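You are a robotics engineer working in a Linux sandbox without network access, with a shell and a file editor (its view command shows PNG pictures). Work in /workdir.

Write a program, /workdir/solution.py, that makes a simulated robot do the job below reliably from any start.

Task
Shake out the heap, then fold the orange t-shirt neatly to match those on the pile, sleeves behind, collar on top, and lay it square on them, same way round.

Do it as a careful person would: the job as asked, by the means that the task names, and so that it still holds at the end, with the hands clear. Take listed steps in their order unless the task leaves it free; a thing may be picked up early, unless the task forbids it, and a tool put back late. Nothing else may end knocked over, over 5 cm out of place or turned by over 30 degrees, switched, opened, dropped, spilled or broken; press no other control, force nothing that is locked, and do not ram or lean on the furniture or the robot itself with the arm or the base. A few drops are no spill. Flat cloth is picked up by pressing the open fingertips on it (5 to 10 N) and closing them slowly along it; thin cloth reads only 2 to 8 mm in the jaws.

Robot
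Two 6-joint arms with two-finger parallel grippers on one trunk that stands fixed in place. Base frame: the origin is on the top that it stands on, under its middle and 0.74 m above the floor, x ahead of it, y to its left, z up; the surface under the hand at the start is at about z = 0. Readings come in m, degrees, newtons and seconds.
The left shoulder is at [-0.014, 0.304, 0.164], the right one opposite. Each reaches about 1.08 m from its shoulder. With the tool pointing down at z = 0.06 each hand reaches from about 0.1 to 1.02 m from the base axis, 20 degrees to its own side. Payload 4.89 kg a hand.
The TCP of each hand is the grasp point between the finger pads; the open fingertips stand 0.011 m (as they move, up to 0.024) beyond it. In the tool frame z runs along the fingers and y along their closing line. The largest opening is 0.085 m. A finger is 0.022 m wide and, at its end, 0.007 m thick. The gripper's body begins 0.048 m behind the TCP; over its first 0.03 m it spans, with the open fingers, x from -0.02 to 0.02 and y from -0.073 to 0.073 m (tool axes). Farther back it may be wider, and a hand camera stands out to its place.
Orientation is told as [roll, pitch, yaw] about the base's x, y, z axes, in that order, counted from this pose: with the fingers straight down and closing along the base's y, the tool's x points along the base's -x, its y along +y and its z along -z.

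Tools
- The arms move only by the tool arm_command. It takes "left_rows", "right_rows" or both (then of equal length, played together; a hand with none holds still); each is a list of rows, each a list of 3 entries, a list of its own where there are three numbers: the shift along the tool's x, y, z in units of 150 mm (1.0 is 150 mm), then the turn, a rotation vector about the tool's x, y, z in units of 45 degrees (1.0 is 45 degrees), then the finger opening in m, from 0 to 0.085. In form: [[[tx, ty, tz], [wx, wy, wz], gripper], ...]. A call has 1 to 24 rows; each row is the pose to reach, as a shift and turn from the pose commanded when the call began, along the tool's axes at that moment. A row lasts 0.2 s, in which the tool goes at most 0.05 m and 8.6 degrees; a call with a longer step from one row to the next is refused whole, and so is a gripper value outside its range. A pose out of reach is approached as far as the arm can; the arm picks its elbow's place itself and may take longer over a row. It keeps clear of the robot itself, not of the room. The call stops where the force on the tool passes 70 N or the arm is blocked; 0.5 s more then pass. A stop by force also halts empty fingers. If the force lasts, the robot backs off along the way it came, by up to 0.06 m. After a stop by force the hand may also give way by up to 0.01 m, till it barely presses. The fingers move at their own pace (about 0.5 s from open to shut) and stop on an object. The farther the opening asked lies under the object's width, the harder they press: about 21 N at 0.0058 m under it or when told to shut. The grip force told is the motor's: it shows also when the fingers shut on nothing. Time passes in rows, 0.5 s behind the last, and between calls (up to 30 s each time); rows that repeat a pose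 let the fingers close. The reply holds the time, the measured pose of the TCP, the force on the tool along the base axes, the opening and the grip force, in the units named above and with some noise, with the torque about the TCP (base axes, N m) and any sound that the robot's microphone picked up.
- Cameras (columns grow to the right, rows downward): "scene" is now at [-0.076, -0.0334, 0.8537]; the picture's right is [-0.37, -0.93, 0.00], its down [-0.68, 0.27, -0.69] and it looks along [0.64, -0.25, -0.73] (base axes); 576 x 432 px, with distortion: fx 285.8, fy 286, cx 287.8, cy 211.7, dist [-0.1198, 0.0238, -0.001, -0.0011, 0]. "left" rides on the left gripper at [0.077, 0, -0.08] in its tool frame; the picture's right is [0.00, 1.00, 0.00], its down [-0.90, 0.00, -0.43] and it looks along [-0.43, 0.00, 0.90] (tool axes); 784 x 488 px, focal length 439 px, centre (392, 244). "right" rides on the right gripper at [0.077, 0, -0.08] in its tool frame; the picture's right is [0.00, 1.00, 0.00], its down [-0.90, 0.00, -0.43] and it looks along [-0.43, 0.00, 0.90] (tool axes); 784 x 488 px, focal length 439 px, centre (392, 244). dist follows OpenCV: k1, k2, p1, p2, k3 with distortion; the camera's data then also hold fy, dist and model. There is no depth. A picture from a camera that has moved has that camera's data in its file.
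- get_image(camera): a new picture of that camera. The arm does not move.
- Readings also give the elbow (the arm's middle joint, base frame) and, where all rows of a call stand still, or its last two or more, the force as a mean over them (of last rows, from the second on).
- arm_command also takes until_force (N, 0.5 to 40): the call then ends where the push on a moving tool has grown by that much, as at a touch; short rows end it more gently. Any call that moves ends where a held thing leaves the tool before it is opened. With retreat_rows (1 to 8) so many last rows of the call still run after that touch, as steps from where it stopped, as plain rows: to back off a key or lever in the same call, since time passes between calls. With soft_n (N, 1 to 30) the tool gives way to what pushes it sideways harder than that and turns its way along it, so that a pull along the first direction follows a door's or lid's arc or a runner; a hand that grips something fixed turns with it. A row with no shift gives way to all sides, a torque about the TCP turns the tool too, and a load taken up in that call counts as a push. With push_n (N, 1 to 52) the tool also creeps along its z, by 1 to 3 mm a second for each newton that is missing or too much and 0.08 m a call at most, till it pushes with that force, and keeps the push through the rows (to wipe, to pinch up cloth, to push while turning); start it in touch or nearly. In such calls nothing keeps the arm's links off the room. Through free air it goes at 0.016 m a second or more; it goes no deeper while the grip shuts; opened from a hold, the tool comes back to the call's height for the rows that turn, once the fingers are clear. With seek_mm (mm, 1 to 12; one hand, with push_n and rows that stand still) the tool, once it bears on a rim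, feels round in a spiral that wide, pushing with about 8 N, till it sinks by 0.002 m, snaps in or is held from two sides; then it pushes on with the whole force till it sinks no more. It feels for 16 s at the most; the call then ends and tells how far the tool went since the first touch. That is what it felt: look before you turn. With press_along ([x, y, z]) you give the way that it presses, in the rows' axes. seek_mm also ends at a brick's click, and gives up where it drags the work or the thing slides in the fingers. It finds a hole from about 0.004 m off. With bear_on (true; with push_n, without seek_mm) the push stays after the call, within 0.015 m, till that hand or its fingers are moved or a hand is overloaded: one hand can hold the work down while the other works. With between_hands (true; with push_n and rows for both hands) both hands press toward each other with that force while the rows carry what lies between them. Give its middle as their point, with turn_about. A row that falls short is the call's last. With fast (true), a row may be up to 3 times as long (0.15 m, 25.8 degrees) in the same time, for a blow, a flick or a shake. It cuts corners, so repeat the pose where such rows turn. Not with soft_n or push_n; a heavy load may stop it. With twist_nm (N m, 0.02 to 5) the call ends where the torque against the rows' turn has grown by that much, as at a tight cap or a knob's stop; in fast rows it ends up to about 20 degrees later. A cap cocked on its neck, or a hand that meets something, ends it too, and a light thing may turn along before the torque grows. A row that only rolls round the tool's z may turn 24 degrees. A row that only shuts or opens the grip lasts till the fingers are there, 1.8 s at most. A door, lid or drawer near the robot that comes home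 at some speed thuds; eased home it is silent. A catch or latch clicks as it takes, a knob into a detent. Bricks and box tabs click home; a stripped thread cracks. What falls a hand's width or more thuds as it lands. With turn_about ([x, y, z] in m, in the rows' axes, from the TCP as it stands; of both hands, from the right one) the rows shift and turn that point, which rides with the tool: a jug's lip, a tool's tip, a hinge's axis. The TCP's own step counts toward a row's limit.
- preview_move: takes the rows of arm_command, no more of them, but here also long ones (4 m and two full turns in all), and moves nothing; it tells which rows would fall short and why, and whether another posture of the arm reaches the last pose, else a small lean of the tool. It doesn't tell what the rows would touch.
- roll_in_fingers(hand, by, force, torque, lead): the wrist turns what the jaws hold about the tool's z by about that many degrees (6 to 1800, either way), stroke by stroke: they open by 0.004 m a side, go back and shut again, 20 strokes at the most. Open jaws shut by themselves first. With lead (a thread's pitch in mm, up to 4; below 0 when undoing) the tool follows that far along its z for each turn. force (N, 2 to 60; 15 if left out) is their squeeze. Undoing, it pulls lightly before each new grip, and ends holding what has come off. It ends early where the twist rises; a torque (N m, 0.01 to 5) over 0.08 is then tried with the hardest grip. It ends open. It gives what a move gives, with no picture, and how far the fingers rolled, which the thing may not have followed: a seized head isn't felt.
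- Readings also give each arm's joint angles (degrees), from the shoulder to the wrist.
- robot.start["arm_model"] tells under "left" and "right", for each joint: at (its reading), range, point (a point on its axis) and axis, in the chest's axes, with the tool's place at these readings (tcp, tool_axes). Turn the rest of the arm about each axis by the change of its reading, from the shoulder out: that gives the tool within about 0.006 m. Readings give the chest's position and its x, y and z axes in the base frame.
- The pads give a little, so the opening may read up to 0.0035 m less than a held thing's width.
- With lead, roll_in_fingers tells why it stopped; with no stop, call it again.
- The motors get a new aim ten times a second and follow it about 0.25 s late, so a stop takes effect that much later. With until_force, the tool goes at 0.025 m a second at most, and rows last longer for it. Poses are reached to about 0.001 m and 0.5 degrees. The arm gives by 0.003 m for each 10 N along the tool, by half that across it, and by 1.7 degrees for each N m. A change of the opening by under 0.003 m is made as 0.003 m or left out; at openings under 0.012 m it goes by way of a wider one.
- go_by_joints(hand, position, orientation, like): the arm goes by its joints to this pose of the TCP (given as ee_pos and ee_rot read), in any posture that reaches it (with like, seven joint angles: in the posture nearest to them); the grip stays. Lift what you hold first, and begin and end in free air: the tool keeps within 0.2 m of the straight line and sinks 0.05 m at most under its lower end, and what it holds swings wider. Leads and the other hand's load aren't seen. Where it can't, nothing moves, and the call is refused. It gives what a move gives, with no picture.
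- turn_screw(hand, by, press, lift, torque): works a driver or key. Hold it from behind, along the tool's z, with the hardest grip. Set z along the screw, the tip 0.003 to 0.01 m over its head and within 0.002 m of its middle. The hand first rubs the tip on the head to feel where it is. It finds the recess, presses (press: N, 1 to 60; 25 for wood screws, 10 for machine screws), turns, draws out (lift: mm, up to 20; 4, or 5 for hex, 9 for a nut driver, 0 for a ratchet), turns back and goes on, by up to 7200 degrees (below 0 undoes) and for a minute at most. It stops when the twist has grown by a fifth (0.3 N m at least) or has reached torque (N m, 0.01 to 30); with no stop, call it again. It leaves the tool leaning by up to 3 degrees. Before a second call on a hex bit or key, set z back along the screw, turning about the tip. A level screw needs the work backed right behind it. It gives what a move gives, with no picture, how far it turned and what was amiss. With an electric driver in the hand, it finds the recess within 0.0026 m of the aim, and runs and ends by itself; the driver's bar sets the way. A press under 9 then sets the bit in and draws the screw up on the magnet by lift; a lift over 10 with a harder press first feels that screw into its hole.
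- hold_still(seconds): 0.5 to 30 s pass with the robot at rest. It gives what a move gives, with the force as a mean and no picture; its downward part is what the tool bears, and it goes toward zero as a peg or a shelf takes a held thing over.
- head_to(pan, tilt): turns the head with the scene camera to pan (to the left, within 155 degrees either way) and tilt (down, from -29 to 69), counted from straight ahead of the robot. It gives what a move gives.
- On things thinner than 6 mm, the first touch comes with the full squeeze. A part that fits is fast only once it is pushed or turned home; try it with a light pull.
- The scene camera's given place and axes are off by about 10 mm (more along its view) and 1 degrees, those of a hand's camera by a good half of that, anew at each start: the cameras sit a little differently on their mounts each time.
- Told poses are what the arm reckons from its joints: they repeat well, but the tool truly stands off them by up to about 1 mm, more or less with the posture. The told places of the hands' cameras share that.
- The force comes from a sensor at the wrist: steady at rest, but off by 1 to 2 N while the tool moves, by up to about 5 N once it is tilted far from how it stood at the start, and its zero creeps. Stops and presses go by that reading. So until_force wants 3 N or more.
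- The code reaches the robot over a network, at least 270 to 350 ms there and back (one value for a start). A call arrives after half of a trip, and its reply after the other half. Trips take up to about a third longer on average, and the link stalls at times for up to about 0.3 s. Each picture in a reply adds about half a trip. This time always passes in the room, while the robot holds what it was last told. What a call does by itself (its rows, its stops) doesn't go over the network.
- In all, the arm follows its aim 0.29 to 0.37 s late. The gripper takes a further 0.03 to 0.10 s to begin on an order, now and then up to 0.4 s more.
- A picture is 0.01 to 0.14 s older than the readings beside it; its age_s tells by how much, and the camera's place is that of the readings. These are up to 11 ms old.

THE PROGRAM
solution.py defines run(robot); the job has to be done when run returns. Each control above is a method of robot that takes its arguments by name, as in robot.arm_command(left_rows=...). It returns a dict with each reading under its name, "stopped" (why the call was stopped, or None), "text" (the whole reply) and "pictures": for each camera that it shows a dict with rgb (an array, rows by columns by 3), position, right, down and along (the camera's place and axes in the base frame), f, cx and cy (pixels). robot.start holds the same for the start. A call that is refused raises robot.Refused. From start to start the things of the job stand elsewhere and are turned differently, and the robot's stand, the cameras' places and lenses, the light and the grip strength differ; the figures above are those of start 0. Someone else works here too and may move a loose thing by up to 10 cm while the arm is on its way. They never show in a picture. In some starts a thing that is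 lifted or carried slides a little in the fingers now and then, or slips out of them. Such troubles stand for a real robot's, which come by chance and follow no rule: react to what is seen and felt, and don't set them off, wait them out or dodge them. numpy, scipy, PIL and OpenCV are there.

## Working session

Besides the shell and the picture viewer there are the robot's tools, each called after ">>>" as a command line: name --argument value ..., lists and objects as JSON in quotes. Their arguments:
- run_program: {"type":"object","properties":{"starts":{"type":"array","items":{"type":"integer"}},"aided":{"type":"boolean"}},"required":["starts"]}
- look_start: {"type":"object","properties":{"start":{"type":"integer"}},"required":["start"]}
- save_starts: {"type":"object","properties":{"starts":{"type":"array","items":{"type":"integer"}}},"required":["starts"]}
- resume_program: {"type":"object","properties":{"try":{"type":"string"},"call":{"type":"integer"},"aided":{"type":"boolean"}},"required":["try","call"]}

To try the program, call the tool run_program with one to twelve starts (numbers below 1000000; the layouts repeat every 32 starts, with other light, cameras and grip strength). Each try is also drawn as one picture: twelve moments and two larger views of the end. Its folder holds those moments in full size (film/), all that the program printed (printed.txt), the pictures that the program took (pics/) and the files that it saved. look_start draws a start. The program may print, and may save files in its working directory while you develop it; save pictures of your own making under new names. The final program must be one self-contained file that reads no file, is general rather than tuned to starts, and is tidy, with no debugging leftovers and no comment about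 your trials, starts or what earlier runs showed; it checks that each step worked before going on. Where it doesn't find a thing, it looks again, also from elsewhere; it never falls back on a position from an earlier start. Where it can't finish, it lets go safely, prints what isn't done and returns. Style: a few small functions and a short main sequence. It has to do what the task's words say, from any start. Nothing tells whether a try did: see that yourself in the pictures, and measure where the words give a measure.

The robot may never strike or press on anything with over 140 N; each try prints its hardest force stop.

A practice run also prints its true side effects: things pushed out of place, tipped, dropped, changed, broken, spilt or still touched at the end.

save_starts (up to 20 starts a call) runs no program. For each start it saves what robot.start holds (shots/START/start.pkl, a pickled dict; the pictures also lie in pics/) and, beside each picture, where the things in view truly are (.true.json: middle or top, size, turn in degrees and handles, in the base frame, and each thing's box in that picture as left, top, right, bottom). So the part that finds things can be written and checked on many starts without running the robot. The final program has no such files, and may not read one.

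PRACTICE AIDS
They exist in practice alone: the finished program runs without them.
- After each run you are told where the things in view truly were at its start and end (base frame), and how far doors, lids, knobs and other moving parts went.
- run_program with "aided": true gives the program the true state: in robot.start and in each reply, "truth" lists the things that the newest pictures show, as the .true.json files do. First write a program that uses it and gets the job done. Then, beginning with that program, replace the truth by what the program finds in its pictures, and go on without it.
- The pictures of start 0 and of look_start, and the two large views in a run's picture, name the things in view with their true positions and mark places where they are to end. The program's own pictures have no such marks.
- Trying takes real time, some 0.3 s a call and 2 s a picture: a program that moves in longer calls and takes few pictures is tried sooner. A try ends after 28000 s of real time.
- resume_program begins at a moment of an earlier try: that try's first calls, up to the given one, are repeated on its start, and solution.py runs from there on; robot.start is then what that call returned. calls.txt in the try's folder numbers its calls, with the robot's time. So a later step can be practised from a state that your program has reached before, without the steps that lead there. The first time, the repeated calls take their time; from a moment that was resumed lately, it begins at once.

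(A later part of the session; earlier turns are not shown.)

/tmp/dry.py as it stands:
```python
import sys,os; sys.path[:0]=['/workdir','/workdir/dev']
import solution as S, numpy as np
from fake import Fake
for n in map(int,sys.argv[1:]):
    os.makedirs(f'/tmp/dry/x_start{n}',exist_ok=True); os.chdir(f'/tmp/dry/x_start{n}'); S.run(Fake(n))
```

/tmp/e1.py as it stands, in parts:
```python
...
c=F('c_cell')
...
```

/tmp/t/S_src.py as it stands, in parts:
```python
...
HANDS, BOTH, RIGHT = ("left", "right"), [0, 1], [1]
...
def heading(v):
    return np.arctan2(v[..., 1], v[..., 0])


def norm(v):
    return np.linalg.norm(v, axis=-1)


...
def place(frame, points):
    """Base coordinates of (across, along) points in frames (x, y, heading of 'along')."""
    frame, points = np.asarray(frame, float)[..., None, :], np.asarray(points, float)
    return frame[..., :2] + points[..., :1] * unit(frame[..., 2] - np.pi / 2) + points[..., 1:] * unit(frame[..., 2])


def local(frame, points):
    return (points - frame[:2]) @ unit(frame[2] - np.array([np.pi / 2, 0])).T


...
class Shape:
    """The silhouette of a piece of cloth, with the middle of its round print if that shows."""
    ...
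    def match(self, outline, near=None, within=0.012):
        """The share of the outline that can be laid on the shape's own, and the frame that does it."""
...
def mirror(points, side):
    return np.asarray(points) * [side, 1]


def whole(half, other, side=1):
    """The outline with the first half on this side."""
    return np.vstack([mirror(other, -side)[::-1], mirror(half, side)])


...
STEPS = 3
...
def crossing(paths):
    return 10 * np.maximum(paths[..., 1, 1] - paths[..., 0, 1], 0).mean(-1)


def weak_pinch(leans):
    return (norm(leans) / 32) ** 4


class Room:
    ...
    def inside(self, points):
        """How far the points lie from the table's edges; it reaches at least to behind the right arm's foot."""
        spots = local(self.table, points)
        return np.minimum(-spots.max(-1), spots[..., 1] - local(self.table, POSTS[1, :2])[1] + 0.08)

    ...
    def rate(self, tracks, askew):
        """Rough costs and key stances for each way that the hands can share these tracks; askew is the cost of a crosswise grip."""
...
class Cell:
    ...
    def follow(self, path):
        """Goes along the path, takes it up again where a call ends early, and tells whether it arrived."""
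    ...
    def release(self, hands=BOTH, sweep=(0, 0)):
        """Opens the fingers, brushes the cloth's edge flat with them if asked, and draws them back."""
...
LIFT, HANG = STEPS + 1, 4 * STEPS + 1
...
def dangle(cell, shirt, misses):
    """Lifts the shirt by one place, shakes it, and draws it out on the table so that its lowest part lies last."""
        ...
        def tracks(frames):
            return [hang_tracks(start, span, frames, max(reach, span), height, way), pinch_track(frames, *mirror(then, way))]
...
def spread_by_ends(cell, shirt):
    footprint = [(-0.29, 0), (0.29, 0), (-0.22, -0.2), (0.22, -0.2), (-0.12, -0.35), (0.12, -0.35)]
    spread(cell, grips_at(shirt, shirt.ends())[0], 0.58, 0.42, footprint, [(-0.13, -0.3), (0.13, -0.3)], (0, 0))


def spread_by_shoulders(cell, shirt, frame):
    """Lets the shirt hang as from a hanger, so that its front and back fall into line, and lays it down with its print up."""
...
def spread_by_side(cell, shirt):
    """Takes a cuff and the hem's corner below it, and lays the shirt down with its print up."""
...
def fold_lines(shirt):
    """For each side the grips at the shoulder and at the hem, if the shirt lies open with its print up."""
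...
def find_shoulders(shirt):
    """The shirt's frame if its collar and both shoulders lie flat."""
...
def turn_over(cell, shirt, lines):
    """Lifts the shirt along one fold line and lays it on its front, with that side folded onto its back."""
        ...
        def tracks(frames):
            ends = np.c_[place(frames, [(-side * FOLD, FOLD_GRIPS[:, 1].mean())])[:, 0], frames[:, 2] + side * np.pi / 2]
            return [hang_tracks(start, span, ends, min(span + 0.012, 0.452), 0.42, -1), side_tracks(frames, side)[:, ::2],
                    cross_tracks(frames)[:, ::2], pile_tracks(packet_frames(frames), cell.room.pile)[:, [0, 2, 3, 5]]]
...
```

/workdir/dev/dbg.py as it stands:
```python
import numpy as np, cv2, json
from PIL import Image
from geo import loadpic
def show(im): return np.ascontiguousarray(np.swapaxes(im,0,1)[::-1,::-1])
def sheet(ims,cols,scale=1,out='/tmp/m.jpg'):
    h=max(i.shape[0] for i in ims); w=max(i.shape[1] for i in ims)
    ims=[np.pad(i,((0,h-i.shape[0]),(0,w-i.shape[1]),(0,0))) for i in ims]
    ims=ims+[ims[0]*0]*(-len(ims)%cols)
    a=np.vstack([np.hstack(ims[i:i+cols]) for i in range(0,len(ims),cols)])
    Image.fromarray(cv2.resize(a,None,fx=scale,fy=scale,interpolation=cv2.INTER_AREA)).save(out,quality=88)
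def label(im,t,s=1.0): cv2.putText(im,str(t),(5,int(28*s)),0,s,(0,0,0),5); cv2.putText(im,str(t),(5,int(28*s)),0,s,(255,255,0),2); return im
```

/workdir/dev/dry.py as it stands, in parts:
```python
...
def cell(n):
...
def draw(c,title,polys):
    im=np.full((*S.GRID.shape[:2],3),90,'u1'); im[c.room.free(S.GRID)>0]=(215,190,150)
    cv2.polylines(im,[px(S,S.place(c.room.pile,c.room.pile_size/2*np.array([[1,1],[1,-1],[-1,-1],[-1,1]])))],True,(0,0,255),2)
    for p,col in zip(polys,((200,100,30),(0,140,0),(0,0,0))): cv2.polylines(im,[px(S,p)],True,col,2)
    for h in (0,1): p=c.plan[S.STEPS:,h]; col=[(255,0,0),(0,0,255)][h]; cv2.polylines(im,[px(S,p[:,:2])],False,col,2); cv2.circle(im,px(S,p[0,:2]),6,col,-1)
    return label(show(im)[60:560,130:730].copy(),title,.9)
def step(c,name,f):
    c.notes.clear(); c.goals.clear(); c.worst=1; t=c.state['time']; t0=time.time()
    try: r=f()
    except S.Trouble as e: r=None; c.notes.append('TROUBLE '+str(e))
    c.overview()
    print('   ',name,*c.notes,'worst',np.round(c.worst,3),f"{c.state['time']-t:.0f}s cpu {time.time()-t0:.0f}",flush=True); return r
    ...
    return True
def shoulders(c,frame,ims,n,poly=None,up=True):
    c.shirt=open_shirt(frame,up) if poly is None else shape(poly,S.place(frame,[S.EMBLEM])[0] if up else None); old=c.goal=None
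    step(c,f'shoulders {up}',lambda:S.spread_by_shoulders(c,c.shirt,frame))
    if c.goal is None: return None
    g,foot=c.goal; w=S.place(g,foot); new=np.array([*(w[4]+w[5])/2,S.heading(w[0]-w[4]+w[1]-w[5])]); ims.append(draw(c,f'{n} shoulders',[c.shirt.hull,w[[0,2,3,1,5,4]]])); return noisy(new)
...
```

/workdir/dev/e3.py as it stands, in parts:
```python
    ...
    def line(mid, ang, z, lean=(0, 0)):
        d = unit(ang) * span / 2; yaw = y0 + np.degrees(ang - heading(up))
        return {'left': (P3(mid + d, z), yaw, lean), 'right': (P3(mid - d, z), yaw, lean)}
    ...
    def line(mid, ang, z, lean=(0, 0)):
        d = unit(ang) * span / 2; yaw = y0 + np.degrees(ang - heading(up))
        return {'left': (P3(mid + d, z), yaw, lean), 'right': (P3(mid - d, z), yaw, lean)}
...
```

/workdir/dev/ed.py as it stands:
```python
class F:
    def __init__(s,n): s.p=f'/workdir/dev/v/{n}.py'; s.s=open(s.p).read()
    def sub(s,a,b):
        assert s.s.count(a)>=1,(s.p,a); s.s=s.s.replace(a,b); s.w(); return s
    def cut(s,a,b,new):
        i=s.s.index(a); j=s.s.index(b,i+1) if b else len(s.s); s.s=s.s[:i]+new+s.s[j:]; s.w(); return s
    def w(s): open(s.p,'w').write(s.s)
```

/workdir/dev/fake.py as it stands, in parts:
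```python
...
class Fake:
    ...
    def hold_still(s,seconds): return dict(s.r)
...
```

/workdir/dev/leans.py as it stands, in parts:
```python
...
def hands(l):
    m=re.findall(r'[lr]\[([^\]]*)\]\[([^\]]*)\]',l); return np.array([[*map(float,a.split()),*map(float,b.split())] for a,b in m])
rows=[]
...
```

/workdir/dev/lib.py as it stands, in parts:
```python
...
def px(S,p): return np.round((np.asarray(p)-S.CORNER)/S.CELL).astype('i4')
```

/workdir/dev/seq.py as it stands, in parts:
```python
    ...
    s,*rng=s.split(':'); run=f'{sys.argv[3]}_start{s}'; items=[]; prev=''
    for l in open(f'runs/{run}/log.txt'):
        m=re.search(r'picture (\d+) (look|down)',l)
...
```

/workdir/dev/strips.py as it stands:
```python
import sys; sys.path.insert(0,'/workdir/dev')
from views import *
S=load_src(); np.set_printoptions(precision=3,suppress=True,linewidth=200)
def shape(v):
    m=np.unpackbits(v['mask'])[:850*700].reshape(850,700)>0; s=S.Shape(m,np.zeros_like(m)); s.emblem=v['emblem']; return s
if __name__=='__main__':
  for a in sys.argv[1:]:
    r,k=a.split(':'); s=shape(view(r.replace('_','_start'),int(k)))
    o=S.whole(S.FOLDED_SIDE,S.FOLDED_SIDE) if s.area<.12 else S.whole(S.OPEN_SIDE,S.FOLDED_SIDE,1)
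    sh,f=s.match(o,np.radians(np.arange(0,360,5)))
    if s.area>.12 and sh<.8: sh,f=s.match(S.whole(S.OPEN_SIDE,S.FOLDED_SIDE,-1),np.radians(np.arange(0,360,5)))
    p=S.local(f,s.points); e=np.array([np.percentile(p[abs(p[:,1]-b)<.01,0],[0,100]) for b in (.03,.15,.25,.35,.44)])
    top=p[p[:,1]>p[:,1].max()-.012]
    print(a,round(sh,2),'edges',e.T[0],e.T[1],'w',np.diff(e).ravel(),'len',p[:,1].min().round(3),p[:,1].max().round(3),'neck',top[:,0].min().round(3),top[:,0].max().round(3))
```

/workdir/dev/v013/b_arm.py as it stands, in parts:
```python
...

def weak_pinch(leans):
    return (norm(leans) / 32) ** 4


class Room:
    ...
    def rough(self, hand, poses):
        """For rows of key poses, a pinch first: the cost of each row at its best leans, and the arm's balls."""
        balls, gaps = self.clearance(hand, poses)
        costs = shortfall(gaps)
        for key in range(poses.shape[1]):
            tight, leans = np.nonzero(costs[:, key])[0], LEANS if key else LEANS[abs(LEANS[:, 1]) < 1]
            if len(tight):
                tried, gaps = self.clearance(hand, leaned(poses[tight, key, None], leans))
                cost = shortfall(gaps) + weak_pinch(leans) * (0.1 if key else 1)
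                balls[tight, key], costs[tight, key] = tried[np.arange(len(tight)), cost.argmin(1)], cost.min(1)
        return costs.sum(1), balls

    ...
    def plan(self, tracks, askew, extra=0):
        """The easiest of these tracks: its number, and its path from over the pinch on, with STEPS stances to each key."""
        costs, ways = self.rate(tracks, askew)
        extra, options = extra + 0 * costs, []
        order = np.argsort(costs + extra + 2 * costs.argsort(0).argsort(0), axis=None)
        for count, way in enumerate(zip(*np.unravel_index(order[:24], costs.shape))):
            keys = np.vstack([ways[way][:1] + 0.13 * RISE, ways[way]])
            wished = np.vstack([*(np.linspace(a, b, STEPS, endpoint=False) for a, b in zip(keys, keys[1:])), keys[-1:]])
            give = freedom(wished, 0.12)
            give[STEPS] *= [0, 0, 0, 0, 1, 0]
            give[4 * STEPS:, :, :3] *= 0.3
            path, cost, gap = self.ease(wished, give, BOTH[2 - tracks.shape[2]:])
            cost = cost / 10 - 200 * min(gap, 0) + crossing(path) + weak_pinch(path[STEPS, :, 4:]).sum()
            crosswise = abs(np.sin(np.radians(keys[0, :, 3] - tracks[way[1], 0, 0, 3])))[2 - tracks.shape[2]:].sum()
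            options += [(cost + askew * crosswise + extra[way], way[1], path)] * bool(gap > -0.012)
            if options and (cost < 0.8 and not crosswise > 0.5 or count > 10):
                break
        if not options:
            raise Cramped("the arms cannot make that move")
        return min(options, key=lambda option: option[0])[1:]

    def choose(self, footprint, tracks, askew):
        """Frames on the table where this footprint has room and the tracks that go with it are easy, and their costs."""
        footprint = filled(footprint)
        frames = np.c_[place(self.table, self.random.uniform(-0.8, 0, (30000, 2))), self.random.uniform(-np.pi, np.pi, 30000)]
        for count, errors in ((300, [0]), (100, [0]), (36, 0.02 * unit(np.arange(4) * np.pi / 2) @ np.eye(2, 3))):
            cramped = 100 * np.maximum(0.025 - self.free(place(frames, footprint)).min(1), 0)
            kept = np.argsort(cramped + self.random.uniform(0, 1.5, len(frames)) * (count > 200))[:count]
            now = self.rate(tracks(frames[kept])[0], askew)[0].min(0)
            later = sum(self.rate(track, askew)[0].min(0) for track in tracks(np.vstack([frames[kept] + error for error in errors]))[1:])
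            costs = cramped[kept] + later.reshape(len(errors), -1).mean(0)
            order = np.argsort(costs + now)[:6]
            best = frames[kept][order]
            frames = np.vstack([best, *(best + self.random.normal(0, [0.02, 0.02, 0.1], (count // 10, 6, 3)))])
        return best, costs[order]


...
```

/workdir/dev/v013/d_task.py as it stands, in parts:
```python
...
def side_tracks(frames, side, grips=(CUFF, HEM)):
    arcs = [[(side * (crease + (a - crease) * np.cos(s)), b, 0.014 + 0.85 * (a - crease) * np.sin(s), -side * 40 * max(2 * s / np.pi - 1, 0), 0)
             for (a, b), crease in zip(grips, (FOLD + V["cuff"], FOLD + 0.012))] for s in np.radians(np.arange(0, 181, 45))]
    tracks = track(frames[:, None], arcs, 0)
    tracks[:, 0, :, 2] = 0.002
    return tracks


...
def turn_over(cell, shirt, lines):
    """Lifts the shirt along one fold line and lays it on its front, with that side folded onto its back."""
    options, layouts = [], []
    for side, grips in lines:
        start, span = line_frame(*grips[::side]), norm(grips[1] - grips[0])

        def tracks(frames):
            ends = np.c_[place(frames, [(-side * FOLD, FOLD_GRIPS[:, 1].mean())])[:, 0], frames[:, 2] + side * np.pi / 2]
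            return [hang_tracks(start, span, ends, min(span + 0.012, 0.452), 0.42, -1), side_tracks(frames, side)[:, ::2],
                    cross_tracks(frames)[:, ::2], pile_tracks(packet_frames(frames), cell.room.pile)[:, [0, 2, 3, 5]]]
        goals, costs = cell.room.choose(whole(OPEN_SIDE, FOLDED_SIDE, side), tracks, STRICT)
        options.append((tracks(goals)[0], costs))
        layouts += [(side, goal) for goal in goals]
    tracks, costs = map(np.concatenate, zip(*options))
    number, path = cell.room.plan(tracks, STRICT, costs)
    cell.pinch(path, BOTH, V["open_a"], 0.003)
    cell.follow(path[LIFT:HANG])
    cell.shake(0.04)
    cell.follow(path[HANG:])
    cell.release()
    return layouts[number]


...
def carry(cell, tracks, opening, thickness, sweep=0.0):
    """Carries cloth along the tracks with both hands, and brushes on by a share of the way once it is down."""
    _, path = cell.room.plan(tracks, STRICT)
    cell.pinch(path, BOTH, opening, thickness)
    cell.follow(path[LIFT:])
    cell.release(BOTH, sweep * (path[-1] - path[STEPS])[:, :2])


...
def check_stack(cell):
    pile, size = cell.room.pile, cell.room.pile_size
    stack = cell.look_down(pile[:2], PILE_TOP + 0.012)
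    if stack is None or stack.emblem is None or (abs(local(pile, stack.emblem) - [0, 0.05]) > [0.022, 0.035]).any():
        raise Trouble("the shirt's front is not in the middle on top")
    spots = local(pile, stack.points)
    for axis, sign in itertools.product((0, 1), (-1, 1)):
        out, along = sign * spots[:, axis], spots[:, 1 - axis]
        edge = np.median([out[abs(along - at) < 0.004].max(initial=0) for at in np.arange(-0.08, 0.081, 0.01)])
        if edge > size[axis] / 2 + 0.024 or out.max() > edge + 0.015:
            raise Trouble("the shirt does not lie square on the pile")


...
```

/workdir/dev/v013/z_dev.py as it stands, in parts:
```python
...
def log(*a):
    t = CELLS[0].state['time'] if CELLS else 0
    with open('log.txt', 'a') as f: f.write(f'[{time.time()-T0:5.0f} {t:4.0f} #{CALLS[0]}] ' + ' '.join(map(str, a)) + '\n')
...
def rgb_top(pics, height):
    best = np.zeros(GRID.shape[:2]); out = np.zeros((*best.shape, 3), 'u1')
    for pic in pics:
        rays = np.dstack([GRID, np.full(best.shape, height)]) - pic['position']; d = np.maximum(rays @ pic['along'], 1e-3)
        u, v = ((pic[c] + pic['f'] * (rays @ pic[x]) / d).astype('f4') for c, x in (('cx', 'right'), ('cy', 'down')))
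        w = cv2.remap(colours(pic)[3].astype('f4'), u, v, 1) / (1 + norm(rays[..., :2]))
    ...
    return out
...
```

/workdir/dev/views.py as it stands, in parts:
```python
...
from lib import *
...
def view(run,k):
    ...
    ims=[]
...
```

View /tmp/m.jpg

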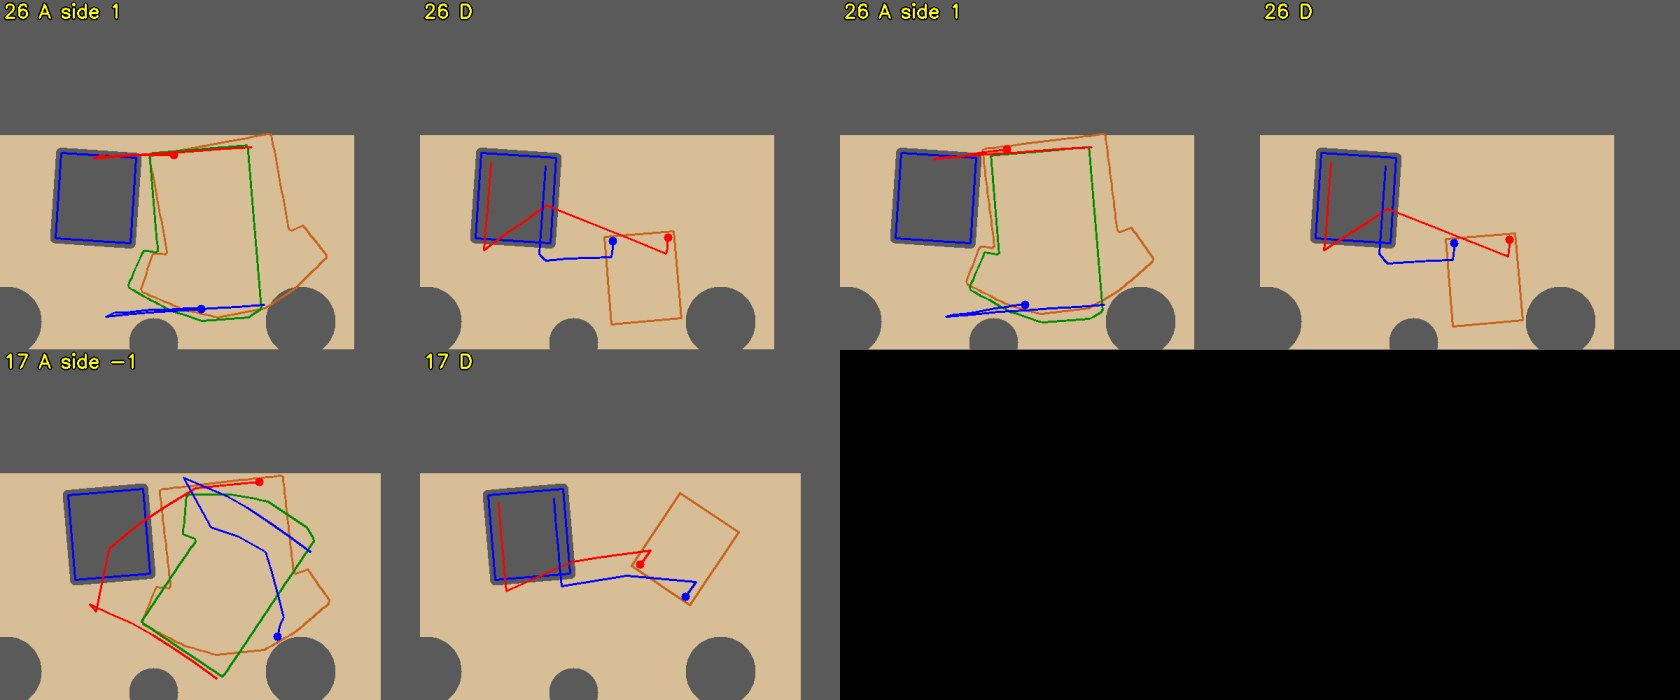

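```bash
cd /workdir; python3 dev/stripzoom.py .75 6 013_259:4 013_259:16 013_262:9 013_269:10 013_277:8 013_295:4 013_295:18 013_300:10 013_304:14 013_307:9 013_313:11 013_316:11; cp /tmp/m.jpg /tmp/m2.jpg; python3 dev/crop.py .75 6 013_259:6 013_259:18 013_262:11 013_269:12 013_277:10 013_295:6 013_295:20 013_300:12 013_304:16 013_307:11 013_313:13 013_316:13
```

```text
(no output)
```

View /tmp/m2.jpg

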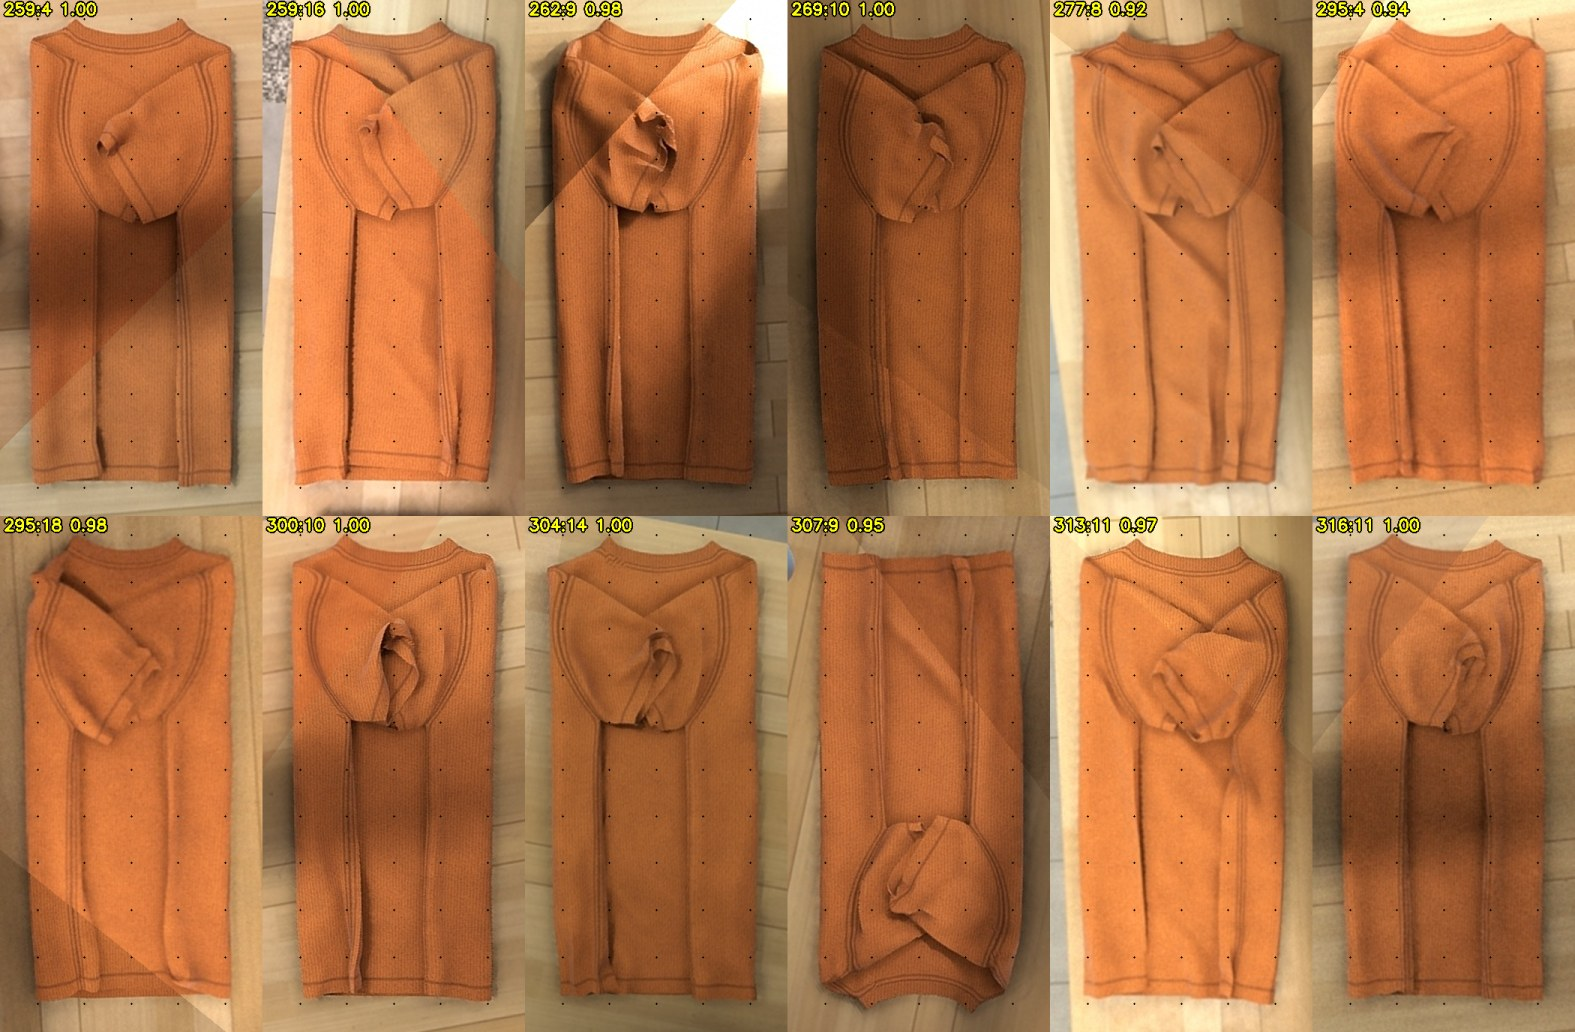

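View /tmp/m.jpg

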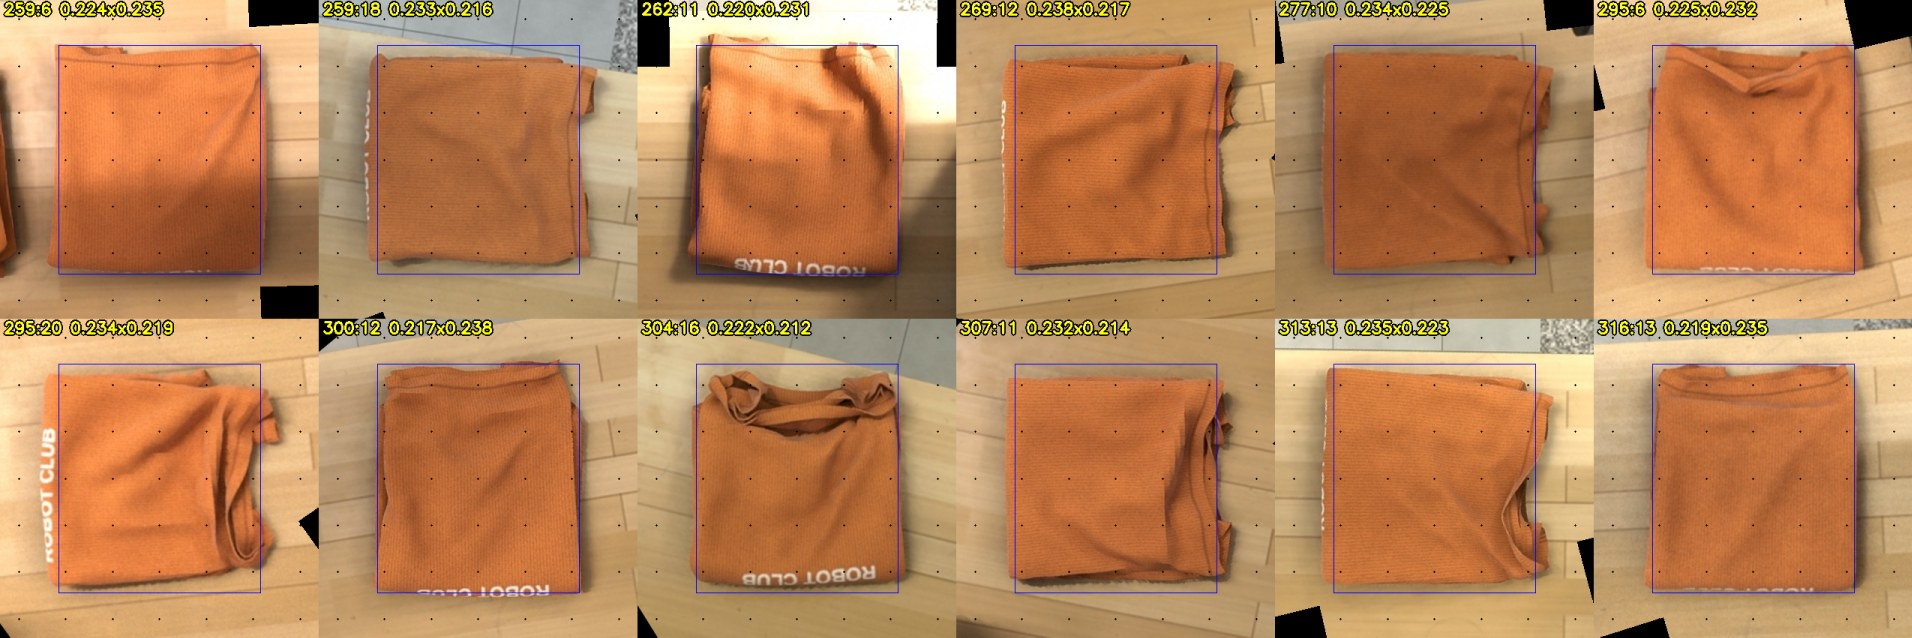

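```bash
cd /workdir; cat > dev/foldpos.py <<'E'
import sys,re; sys.path.insert(0,'/workdir/dev')
from strips import *
rows=[]
for b in sys.argv[1:]:
  for f in sorted(glob.glob(f'runs/{b}_*/log.txt')):
    run=f.split('/')[1]; last=''
    for l in open(f):
        if '>> ' in l: last=l.split('>> ')[1].strip(); first=True
        m=re.search(r'picture (\d+) (look|down)',l)
        if m and last=='fold_side' and first:
            first=False; s=shape(view(run,int(m[1]))); (sh,fr0),side=max(((s.match(S.whole(S.OPEN_SIDE,S.FOLDED_SIDE,d)),d) for d in (-1,1)),key=lambda x:x[0][0])
            p=S.mirror(S.local(fr0,s.points),side); half=[np.ptp(p[abs(p[:,1]-b)<.01,0]) for b in (.03,.13,.22)]
        if m and last=='fold_across' and first:
            first=False
            s=shape(view(run,int(m[1]))); share,fr=s.match(S.whole(S.FOLDED_SIDE,S.FOLDED_SIDE),fr0[2]); p=S.mirror(S.local(fr,s.points),side)
            tips=[q[q[:,1]>q[:,1].max()-.004,0].mean() for q in (p[(p[:,0]<0)&(p[:,0]>-.085)],p[(p[:,0]>0)&(p[:,0]<.085)])]; n=np.mean(tips)
            w=np.array([np.percentile(p[abs(p[:,1]-b)<.01,0],[0,100]) for b in (.03,.13,.24,.35,.44)])
            row=[run,side,'half',np.array(half),'neck',round(n,3),'A',-w[:,0]+n*np.array([0,0,.5,1,1]),'B',w[:,1]-n*np.array([0,0,.5,1,1])]
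        if m and last=='check_stack':
            v=view(run,int(m[1])); s=shape(v); p=S.mirror(S.local(v['pile'],s.points),side); e=S.mirror(S.local(v['pile'],s.emblem),side)
            w=np.array([np.percentile(p[abs(p[:,1]-b)<.01,0],[0,100]) for b in (-.07,0,.07)])
            print(*row,'| A',-w[:,0],'B',w[:,1],'emb',e); rows.append(np.r_[row[3],row[5],row[7],row[9],-w[:,0],w[:,1],e])
print(np.median(rows,0))
E
python3 dev/foldpos.py 013
```

```text
013_start259 1 half [0.277 0.277 0.28 ] neck -0.005 A [0.106 0.106 0.105 0.101 0.101] B [0.108 0.109 0.111 0.112 0.11 ] | A [0.134 0.125 0.114] B [0.122 0.114 0.107] emb [-0.023  0.03 ]
013_start259 1 half [0.279 0.277 0.28 ] neck -0.005 A [0.104 0.106 0.104 0.102 0.103] B [0.101 0.108 0.11  0.112 0.112] | A [0.126 0.12  0.116] B [0.115 0.107 0.1  ] emb [-0.011  0.035]
013_start262 -1 half [0.286 0.282 0.28 ] neck 0.009 A [0.102 0.104 0.11  0.115 0.116] B [0.099 0.104 0.104 0.102 0.099] | A [0.114 0.112 0.105] B [0.134 0.126 0.12 ] emb [-0.01   0.057]
013_start269 -1 half [0.288 0.287 0.286] neck 0.004 A [0.104 0.103 0.11  0.111 0.115] B [0.098 0.105 0.108 0.105 0.102] | A [0.113 0.107 0.111] B [0.125 0.115 0.104] emb [0.002 0.041]
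013_start277 1 half [0.279 0.28  0.283] neck -0.006 A [0.102 0.105 0.105 0.108 0.11 ] B [0.1   0.108 0.113 0.113 0.111] | A [0.13  0.126 0.118] B [0.121 0.114 0.112] emb [-0.014  0.032]
013_start295 -1 half [0.292 0.286 0.284] neck -0.007 A [0.106 0.105 0.104 0.1   0.1  ] B [0.102 0.109 0.116 0.123 0.118] | A [0.113 0.11  0.107] B [0.129 0.109 0.108] emb [-0.01   0.037]
013_start295 -1 half [0.279 0.277 0.28 ] neck 0.005 A [0.106 0.104 0.109 0.109 0.114] B [0.101 0.109 0.111 0.108 0.101] | A [0.122 0.116 0.103] B [0.117 0.109 0.101] emb [-0.014  0.055]
013_start300 -1 half [0.285 0.281 0.28 ] neck -0.004 A [0.105 0.103 0.103 0.103 0.107] B [0.099 0.104 0.109 0.11  0.111] | A [0.101 0.1   0.101] B [0.123 0.118 0.11 ] emb [-0.001  0.058]
013_start304 -1 half [0.271 0.274 0.277] neck -0.004 A [0.104 0.106 0.106 0.102 0.103] B [0.104 0.111 0.113 0.117 0.119] | A [0.117 0.111 0.105] B [0.119 0.116 0.112] emb [-0.009  0.05 ]
013_start307 -1 half [0.284 0.281 0.278] neck 0.001 A [0.104 0.106 0.105 0.106 0.108] B [0.102 0.108 0.111 0.11  0.102] | A [0.11  0.108 0.102] B [0.122 0.12  0.112] emb [-0.009  0.027]
013_start313 1 half [0.276 0.28  0.281] neck 0.005 A [0.103 0.108 0.111 0.113 0.113] B [0.101 0.108 0.107 0.106 0.105] | A [0.125 0.119 0.111] B [0.123 0.119 0.113] emb [-0.004  0.036]
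013_start316 -1 half [0.288 0.286 0.287] neck 0.0 A [0.105 0.105 0.106 0.104 0.107] B [0.103 0.107 0.11  0.106 0.103] | A [0.103 0.102 0.097] B [0.125 0.123 0.117] emb [0.007 0.034]
[ 0.282  0.28   0.28  -0.002  0.104  0.105  0.106  0.105  0.107  0.101  0.108  0.11   0.11   0.108  0.115  0.111  0.106  0.122  0.116  0.111 -0.009  0.036]
```

```bash
cd /workdir; cat > /tmp/t/b1.py <<'E'
import sys,re; sys.path.insert(0,'/workdir/dev')
from strips import *
from dbg import *
def hands(l):
    m=re.findall(r'[lr]\[([^\]]*)\]\[([^\]]*)\]',l); return np.array([[*map(float,a.split()),*map(float,b.split())] for a,b in m])
ims=[]
for a in sys.argv[1:]:
    r,k=a.split(':'); run=r.replace('_','_start')
    for l in open(f'runs/{run}/log.txt'):
        if ' stretch ' in l: st=hands(l)
        if ' release ' in l: rel=hands(l)
        if f'picture {k} ' in l: break
    v=view(run,int(k)); im=rgb_top(S,v['pics'],.006)
    for h in (0,1):
        cv2.circle(im,px(S,st[h,:2]),4,(0,255,0),-1); cv2.circle(im,px(S,rel[h,:2]),4,(0,0,255),-1); cv2.line(im,px(S,rel[h,:2]),px(S,rel[h,:2]+rel[h,4:]/400),(0,0,255),2)
    cv2.polylines(im,[px(S,S.place(v['table'],[(-1,0),(0,0),(0,-.8)]))],False,(255,0,255))
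    ims.append(label(show(im)[120:560,240:740].copy(),a,.7))
sheet(ims,4,.9)
E
python3 /tmp/t/b1.py 013_273:20 013_273:18 013_282:10 013_282:13 013_295:28 013_295:14 013_273:9 013_273:14 013_316:7 013_316:9 013_259:13 013_262:7
```

```text
(no output)
```

View /tmp/m.jpg

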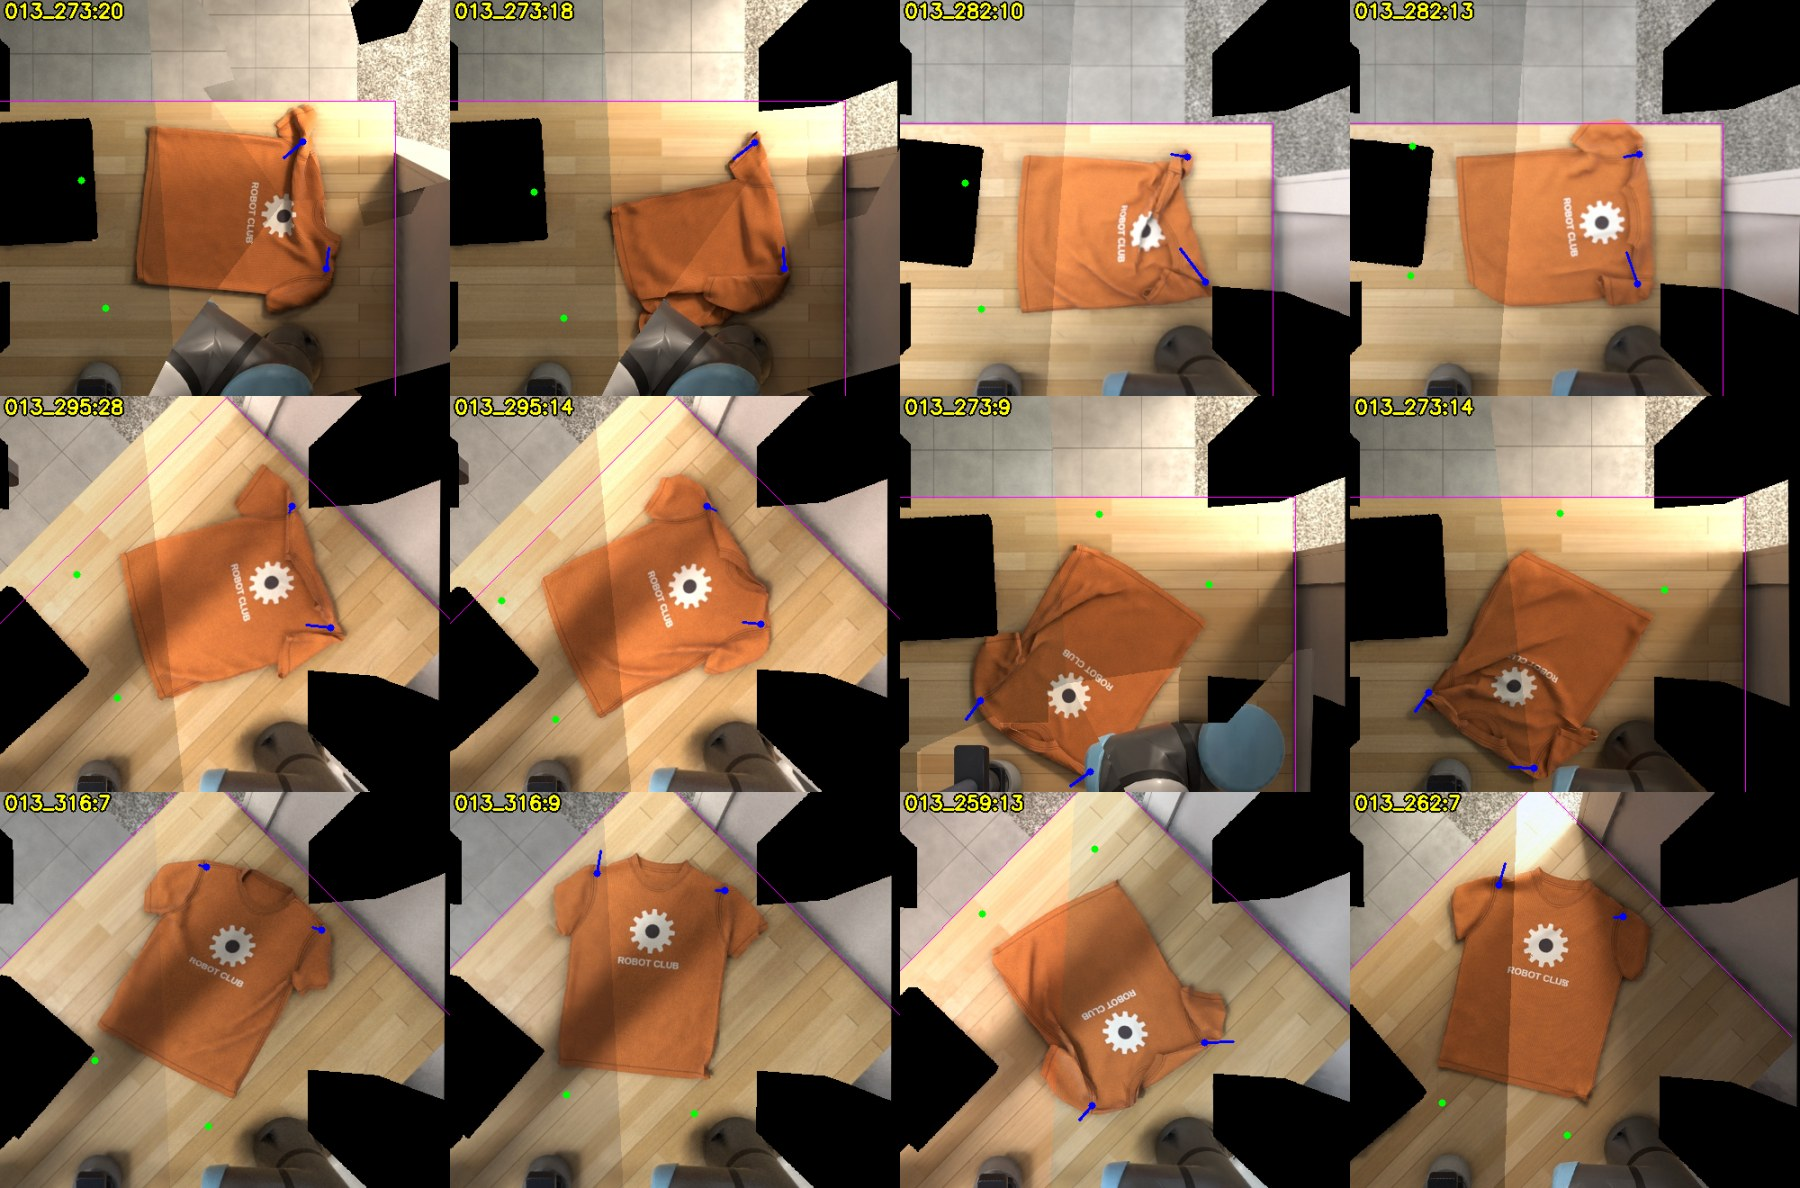

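```bash
cd /workdir; python3 - <<'E'
import sys; sys.path.insert(0,'/workdir/dev')
from ed import F
F('b_arm').sub("weak_pinch(leans) * (0.1 if key else 1)","awkward(leans) * (0.1 if 0 < key < poses.shape[1] - 1 else 1)")
F('b_arm').sub("def weak_pinch(leans):\n","def awkward(leans):\n    \"\"\"The cost of leaning otherwise than wished while cloth is taken or put down.\"\"\"\n")
F('b_arm').sub("crossing(path) + weak_pinch(path[STEPS, :, 4:]).sum()","crossing(path) + awkward((path - wished)[[STEPS, -1], :, 4:]).sum()")
F('b_arm').sub("""            now = self.rate(tracks(frames[kept])[0], askew)[0].min(0)
""","""            first = tracks(frames[kept])[0]
            cramped[kept] += 300 * np.maximum(0.02 - self.inside(first[:, -1, :, :2]), 0).max(1)
""")
F('b_arm').sub("np.argsort(costs + now)[:6]","np.argsort(costs + self.rate(first, askew)[0].min(0))[:6]")
F('d_task').sub("""    cell.follow(path[LIFT:])
    cell.release(BOTH, sweep""","""    cell.follow(path[LIFT:HANG])
    cell.robot.hold_still(seconds=0.8)
    cell.follow(path[HANG:])
    cell.release(BOTH, sweep""")
F('d_task').sub("out.max() > edge + 0.015","out.max() > max(edge, size[axis] / 2) + 0.015")
F('d_task').sub("FOLD + 0.012))","FOLD + V[\"hem\"]))")
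E
cat > dev/v/y_var.py <<'E'


import os
try: _n = int(os.getcwd().split('start')[-1].split('_')[0])
except ValueError: _n = int(os.environ.get('N', 0))
V = dict(twist=90, lean=40, crease=.243, in_a=.022, in_b=.012, w=.04, end_z=.02, cap=6500, open_a=.04, cuff_in=.012, open_b=.028)
V.update([dict(cuff=.009, hem=.01), dict(cuff=.002, hem=.008)][_n // 32 % 2])
SHOULDER_GRIPS = np.array([(-.14, .446), (.14, .446)])
E
grep -n "weak_pinch" dev/v/*.py; cat dev/fake.py | head -50; cat > dev/replan.py <<'E'
"""usage: replan.py run:k:move ... -> plans that move from a saved look"""
import sys; sys.path.insert(0,'/workdir/dev')
from dry import *
from views import view
ims=[]
for a in sys.argv[1:]:
    r,k,mv=a.split(':'); run=r.replace('_','_start'); v=view(run,int(k)); n=int(r.split('_')[1])%32
    m=np.unpackbits(v['mask'])[:850*700].reshape(850,700)>0; w=np.zeros(m.shape,'u1')
    if v['emblem'] is not None: cv2.circle(w,px(S,v['emblem']),24,1,-1)
    s=S.Shape(m,w>0); c=cell(n); c.room.table,c.room.pile,c.room.pile_size=v['table'],v['pile'],v['size']; c.shirt=s; c.goal=None; c.dropped_at=s.centre[None]; print(a)
    fr=S.find_shoulders(s) if mv=='shoulders' else None
    f={'ends':lambda:S.spread_by_ends(c,s),'side':lambda:S.spread_by_side(c,s),'shoulders':lambda:S.spread_by_shoulders(c,s,fr),'dangle':lambda:S.dangle(c,s,0),'A':lambda:S.turn_over(c,s,S.fold_lines(s))}[mv]
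    step(c,mv,f)
    if c.goal is None: continue
    p=c.plan; d=(p[-1]-p[12])[:,:2].mean(0); u=d/S.norm(d); print('      travel',S.norm(d).round(2),'dir',np.degrees(S.heading(u)).round(),'lean',p[-1,:,4:]@u,'inside',c.room.inside(p[-1,:,:2]))
    g,foot=c.goal; ims.append(draw(c,a[4:],[s.hull,cv2.convexHull(S.place(g,foot).astype('f4'))[:,0]]))
sheet(ims,4,.7,os.environ.get('OUT','/tmp/m.jpg'))
E
```

```text
"""Kinematic stand-in for dry runs: checks row limits and follows the rows exactly."""
import pickle, json, numpy as np
from scipy.spatial.transform import Rotation as Rot
D=np.diag([-1.,1,-1])
class Fake:
    class Refused(Exception): pass
    def __init__(s,n):
        s.start=pickle.load(open(f'/workdir/shots/{n}/start.pkl','rb')); s.start['truth']=json.load(open(f'/workdir/shots/{n}/pics/000_scene.true.json'))['things']; s.r=dict(s.start); s.trace=[]
    def get_image(s,camera): return dict(s.r,pictures=s.start['pictures'])
    def hold_still(s,seconds): return dict(s.r)
    def arm_command(s,fast=False,**k):
        r=dict(s.r)
        for h in('left','right'):
            rows=k.get(h+'_rows')
            if not rows: continue
            assert len(rows)<=24
            R=Rot.from_euler('xyz',r[h+'_ee_rot'],degrees=True).as_matrix()@D; p0,q0=np.zeros(3),Rot.identity()
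            for t,w,g in rows:
                p=np.array(t)*.15; q=Rot.from_rotvec(np.array(w)*45,degrees=True); f=3 if fast else 1
                assert np.linalg.norm(p-p0)<=.05*f and np.degrees((q0.inv()*q).magnitude())<=8.6*f and 0<=g<=.085,(p-p0,np.degrees((q0.inv()*q).magnitude()),g)
                p0,q0=p,q
            r[h+'_ee_pos']=list(r[h+'_ee_pos']+R@p); r[h+'_ee_rot']=list(Rot.from_matrix(R@q.as_matrix()@D).as_euler('xyz',degrees=True)); r[h+'_gripper_width']=max(g,.005)
            n=len(rows)
        r['time']+=n*.2+.8; s.r=r; return r
    def fix_joints(s):
        for h,y in s.yaw_hint.items(): s.r[('left','right')[h]+'_joint angles']=[0]*6+[-y*(2*h-1)]
```

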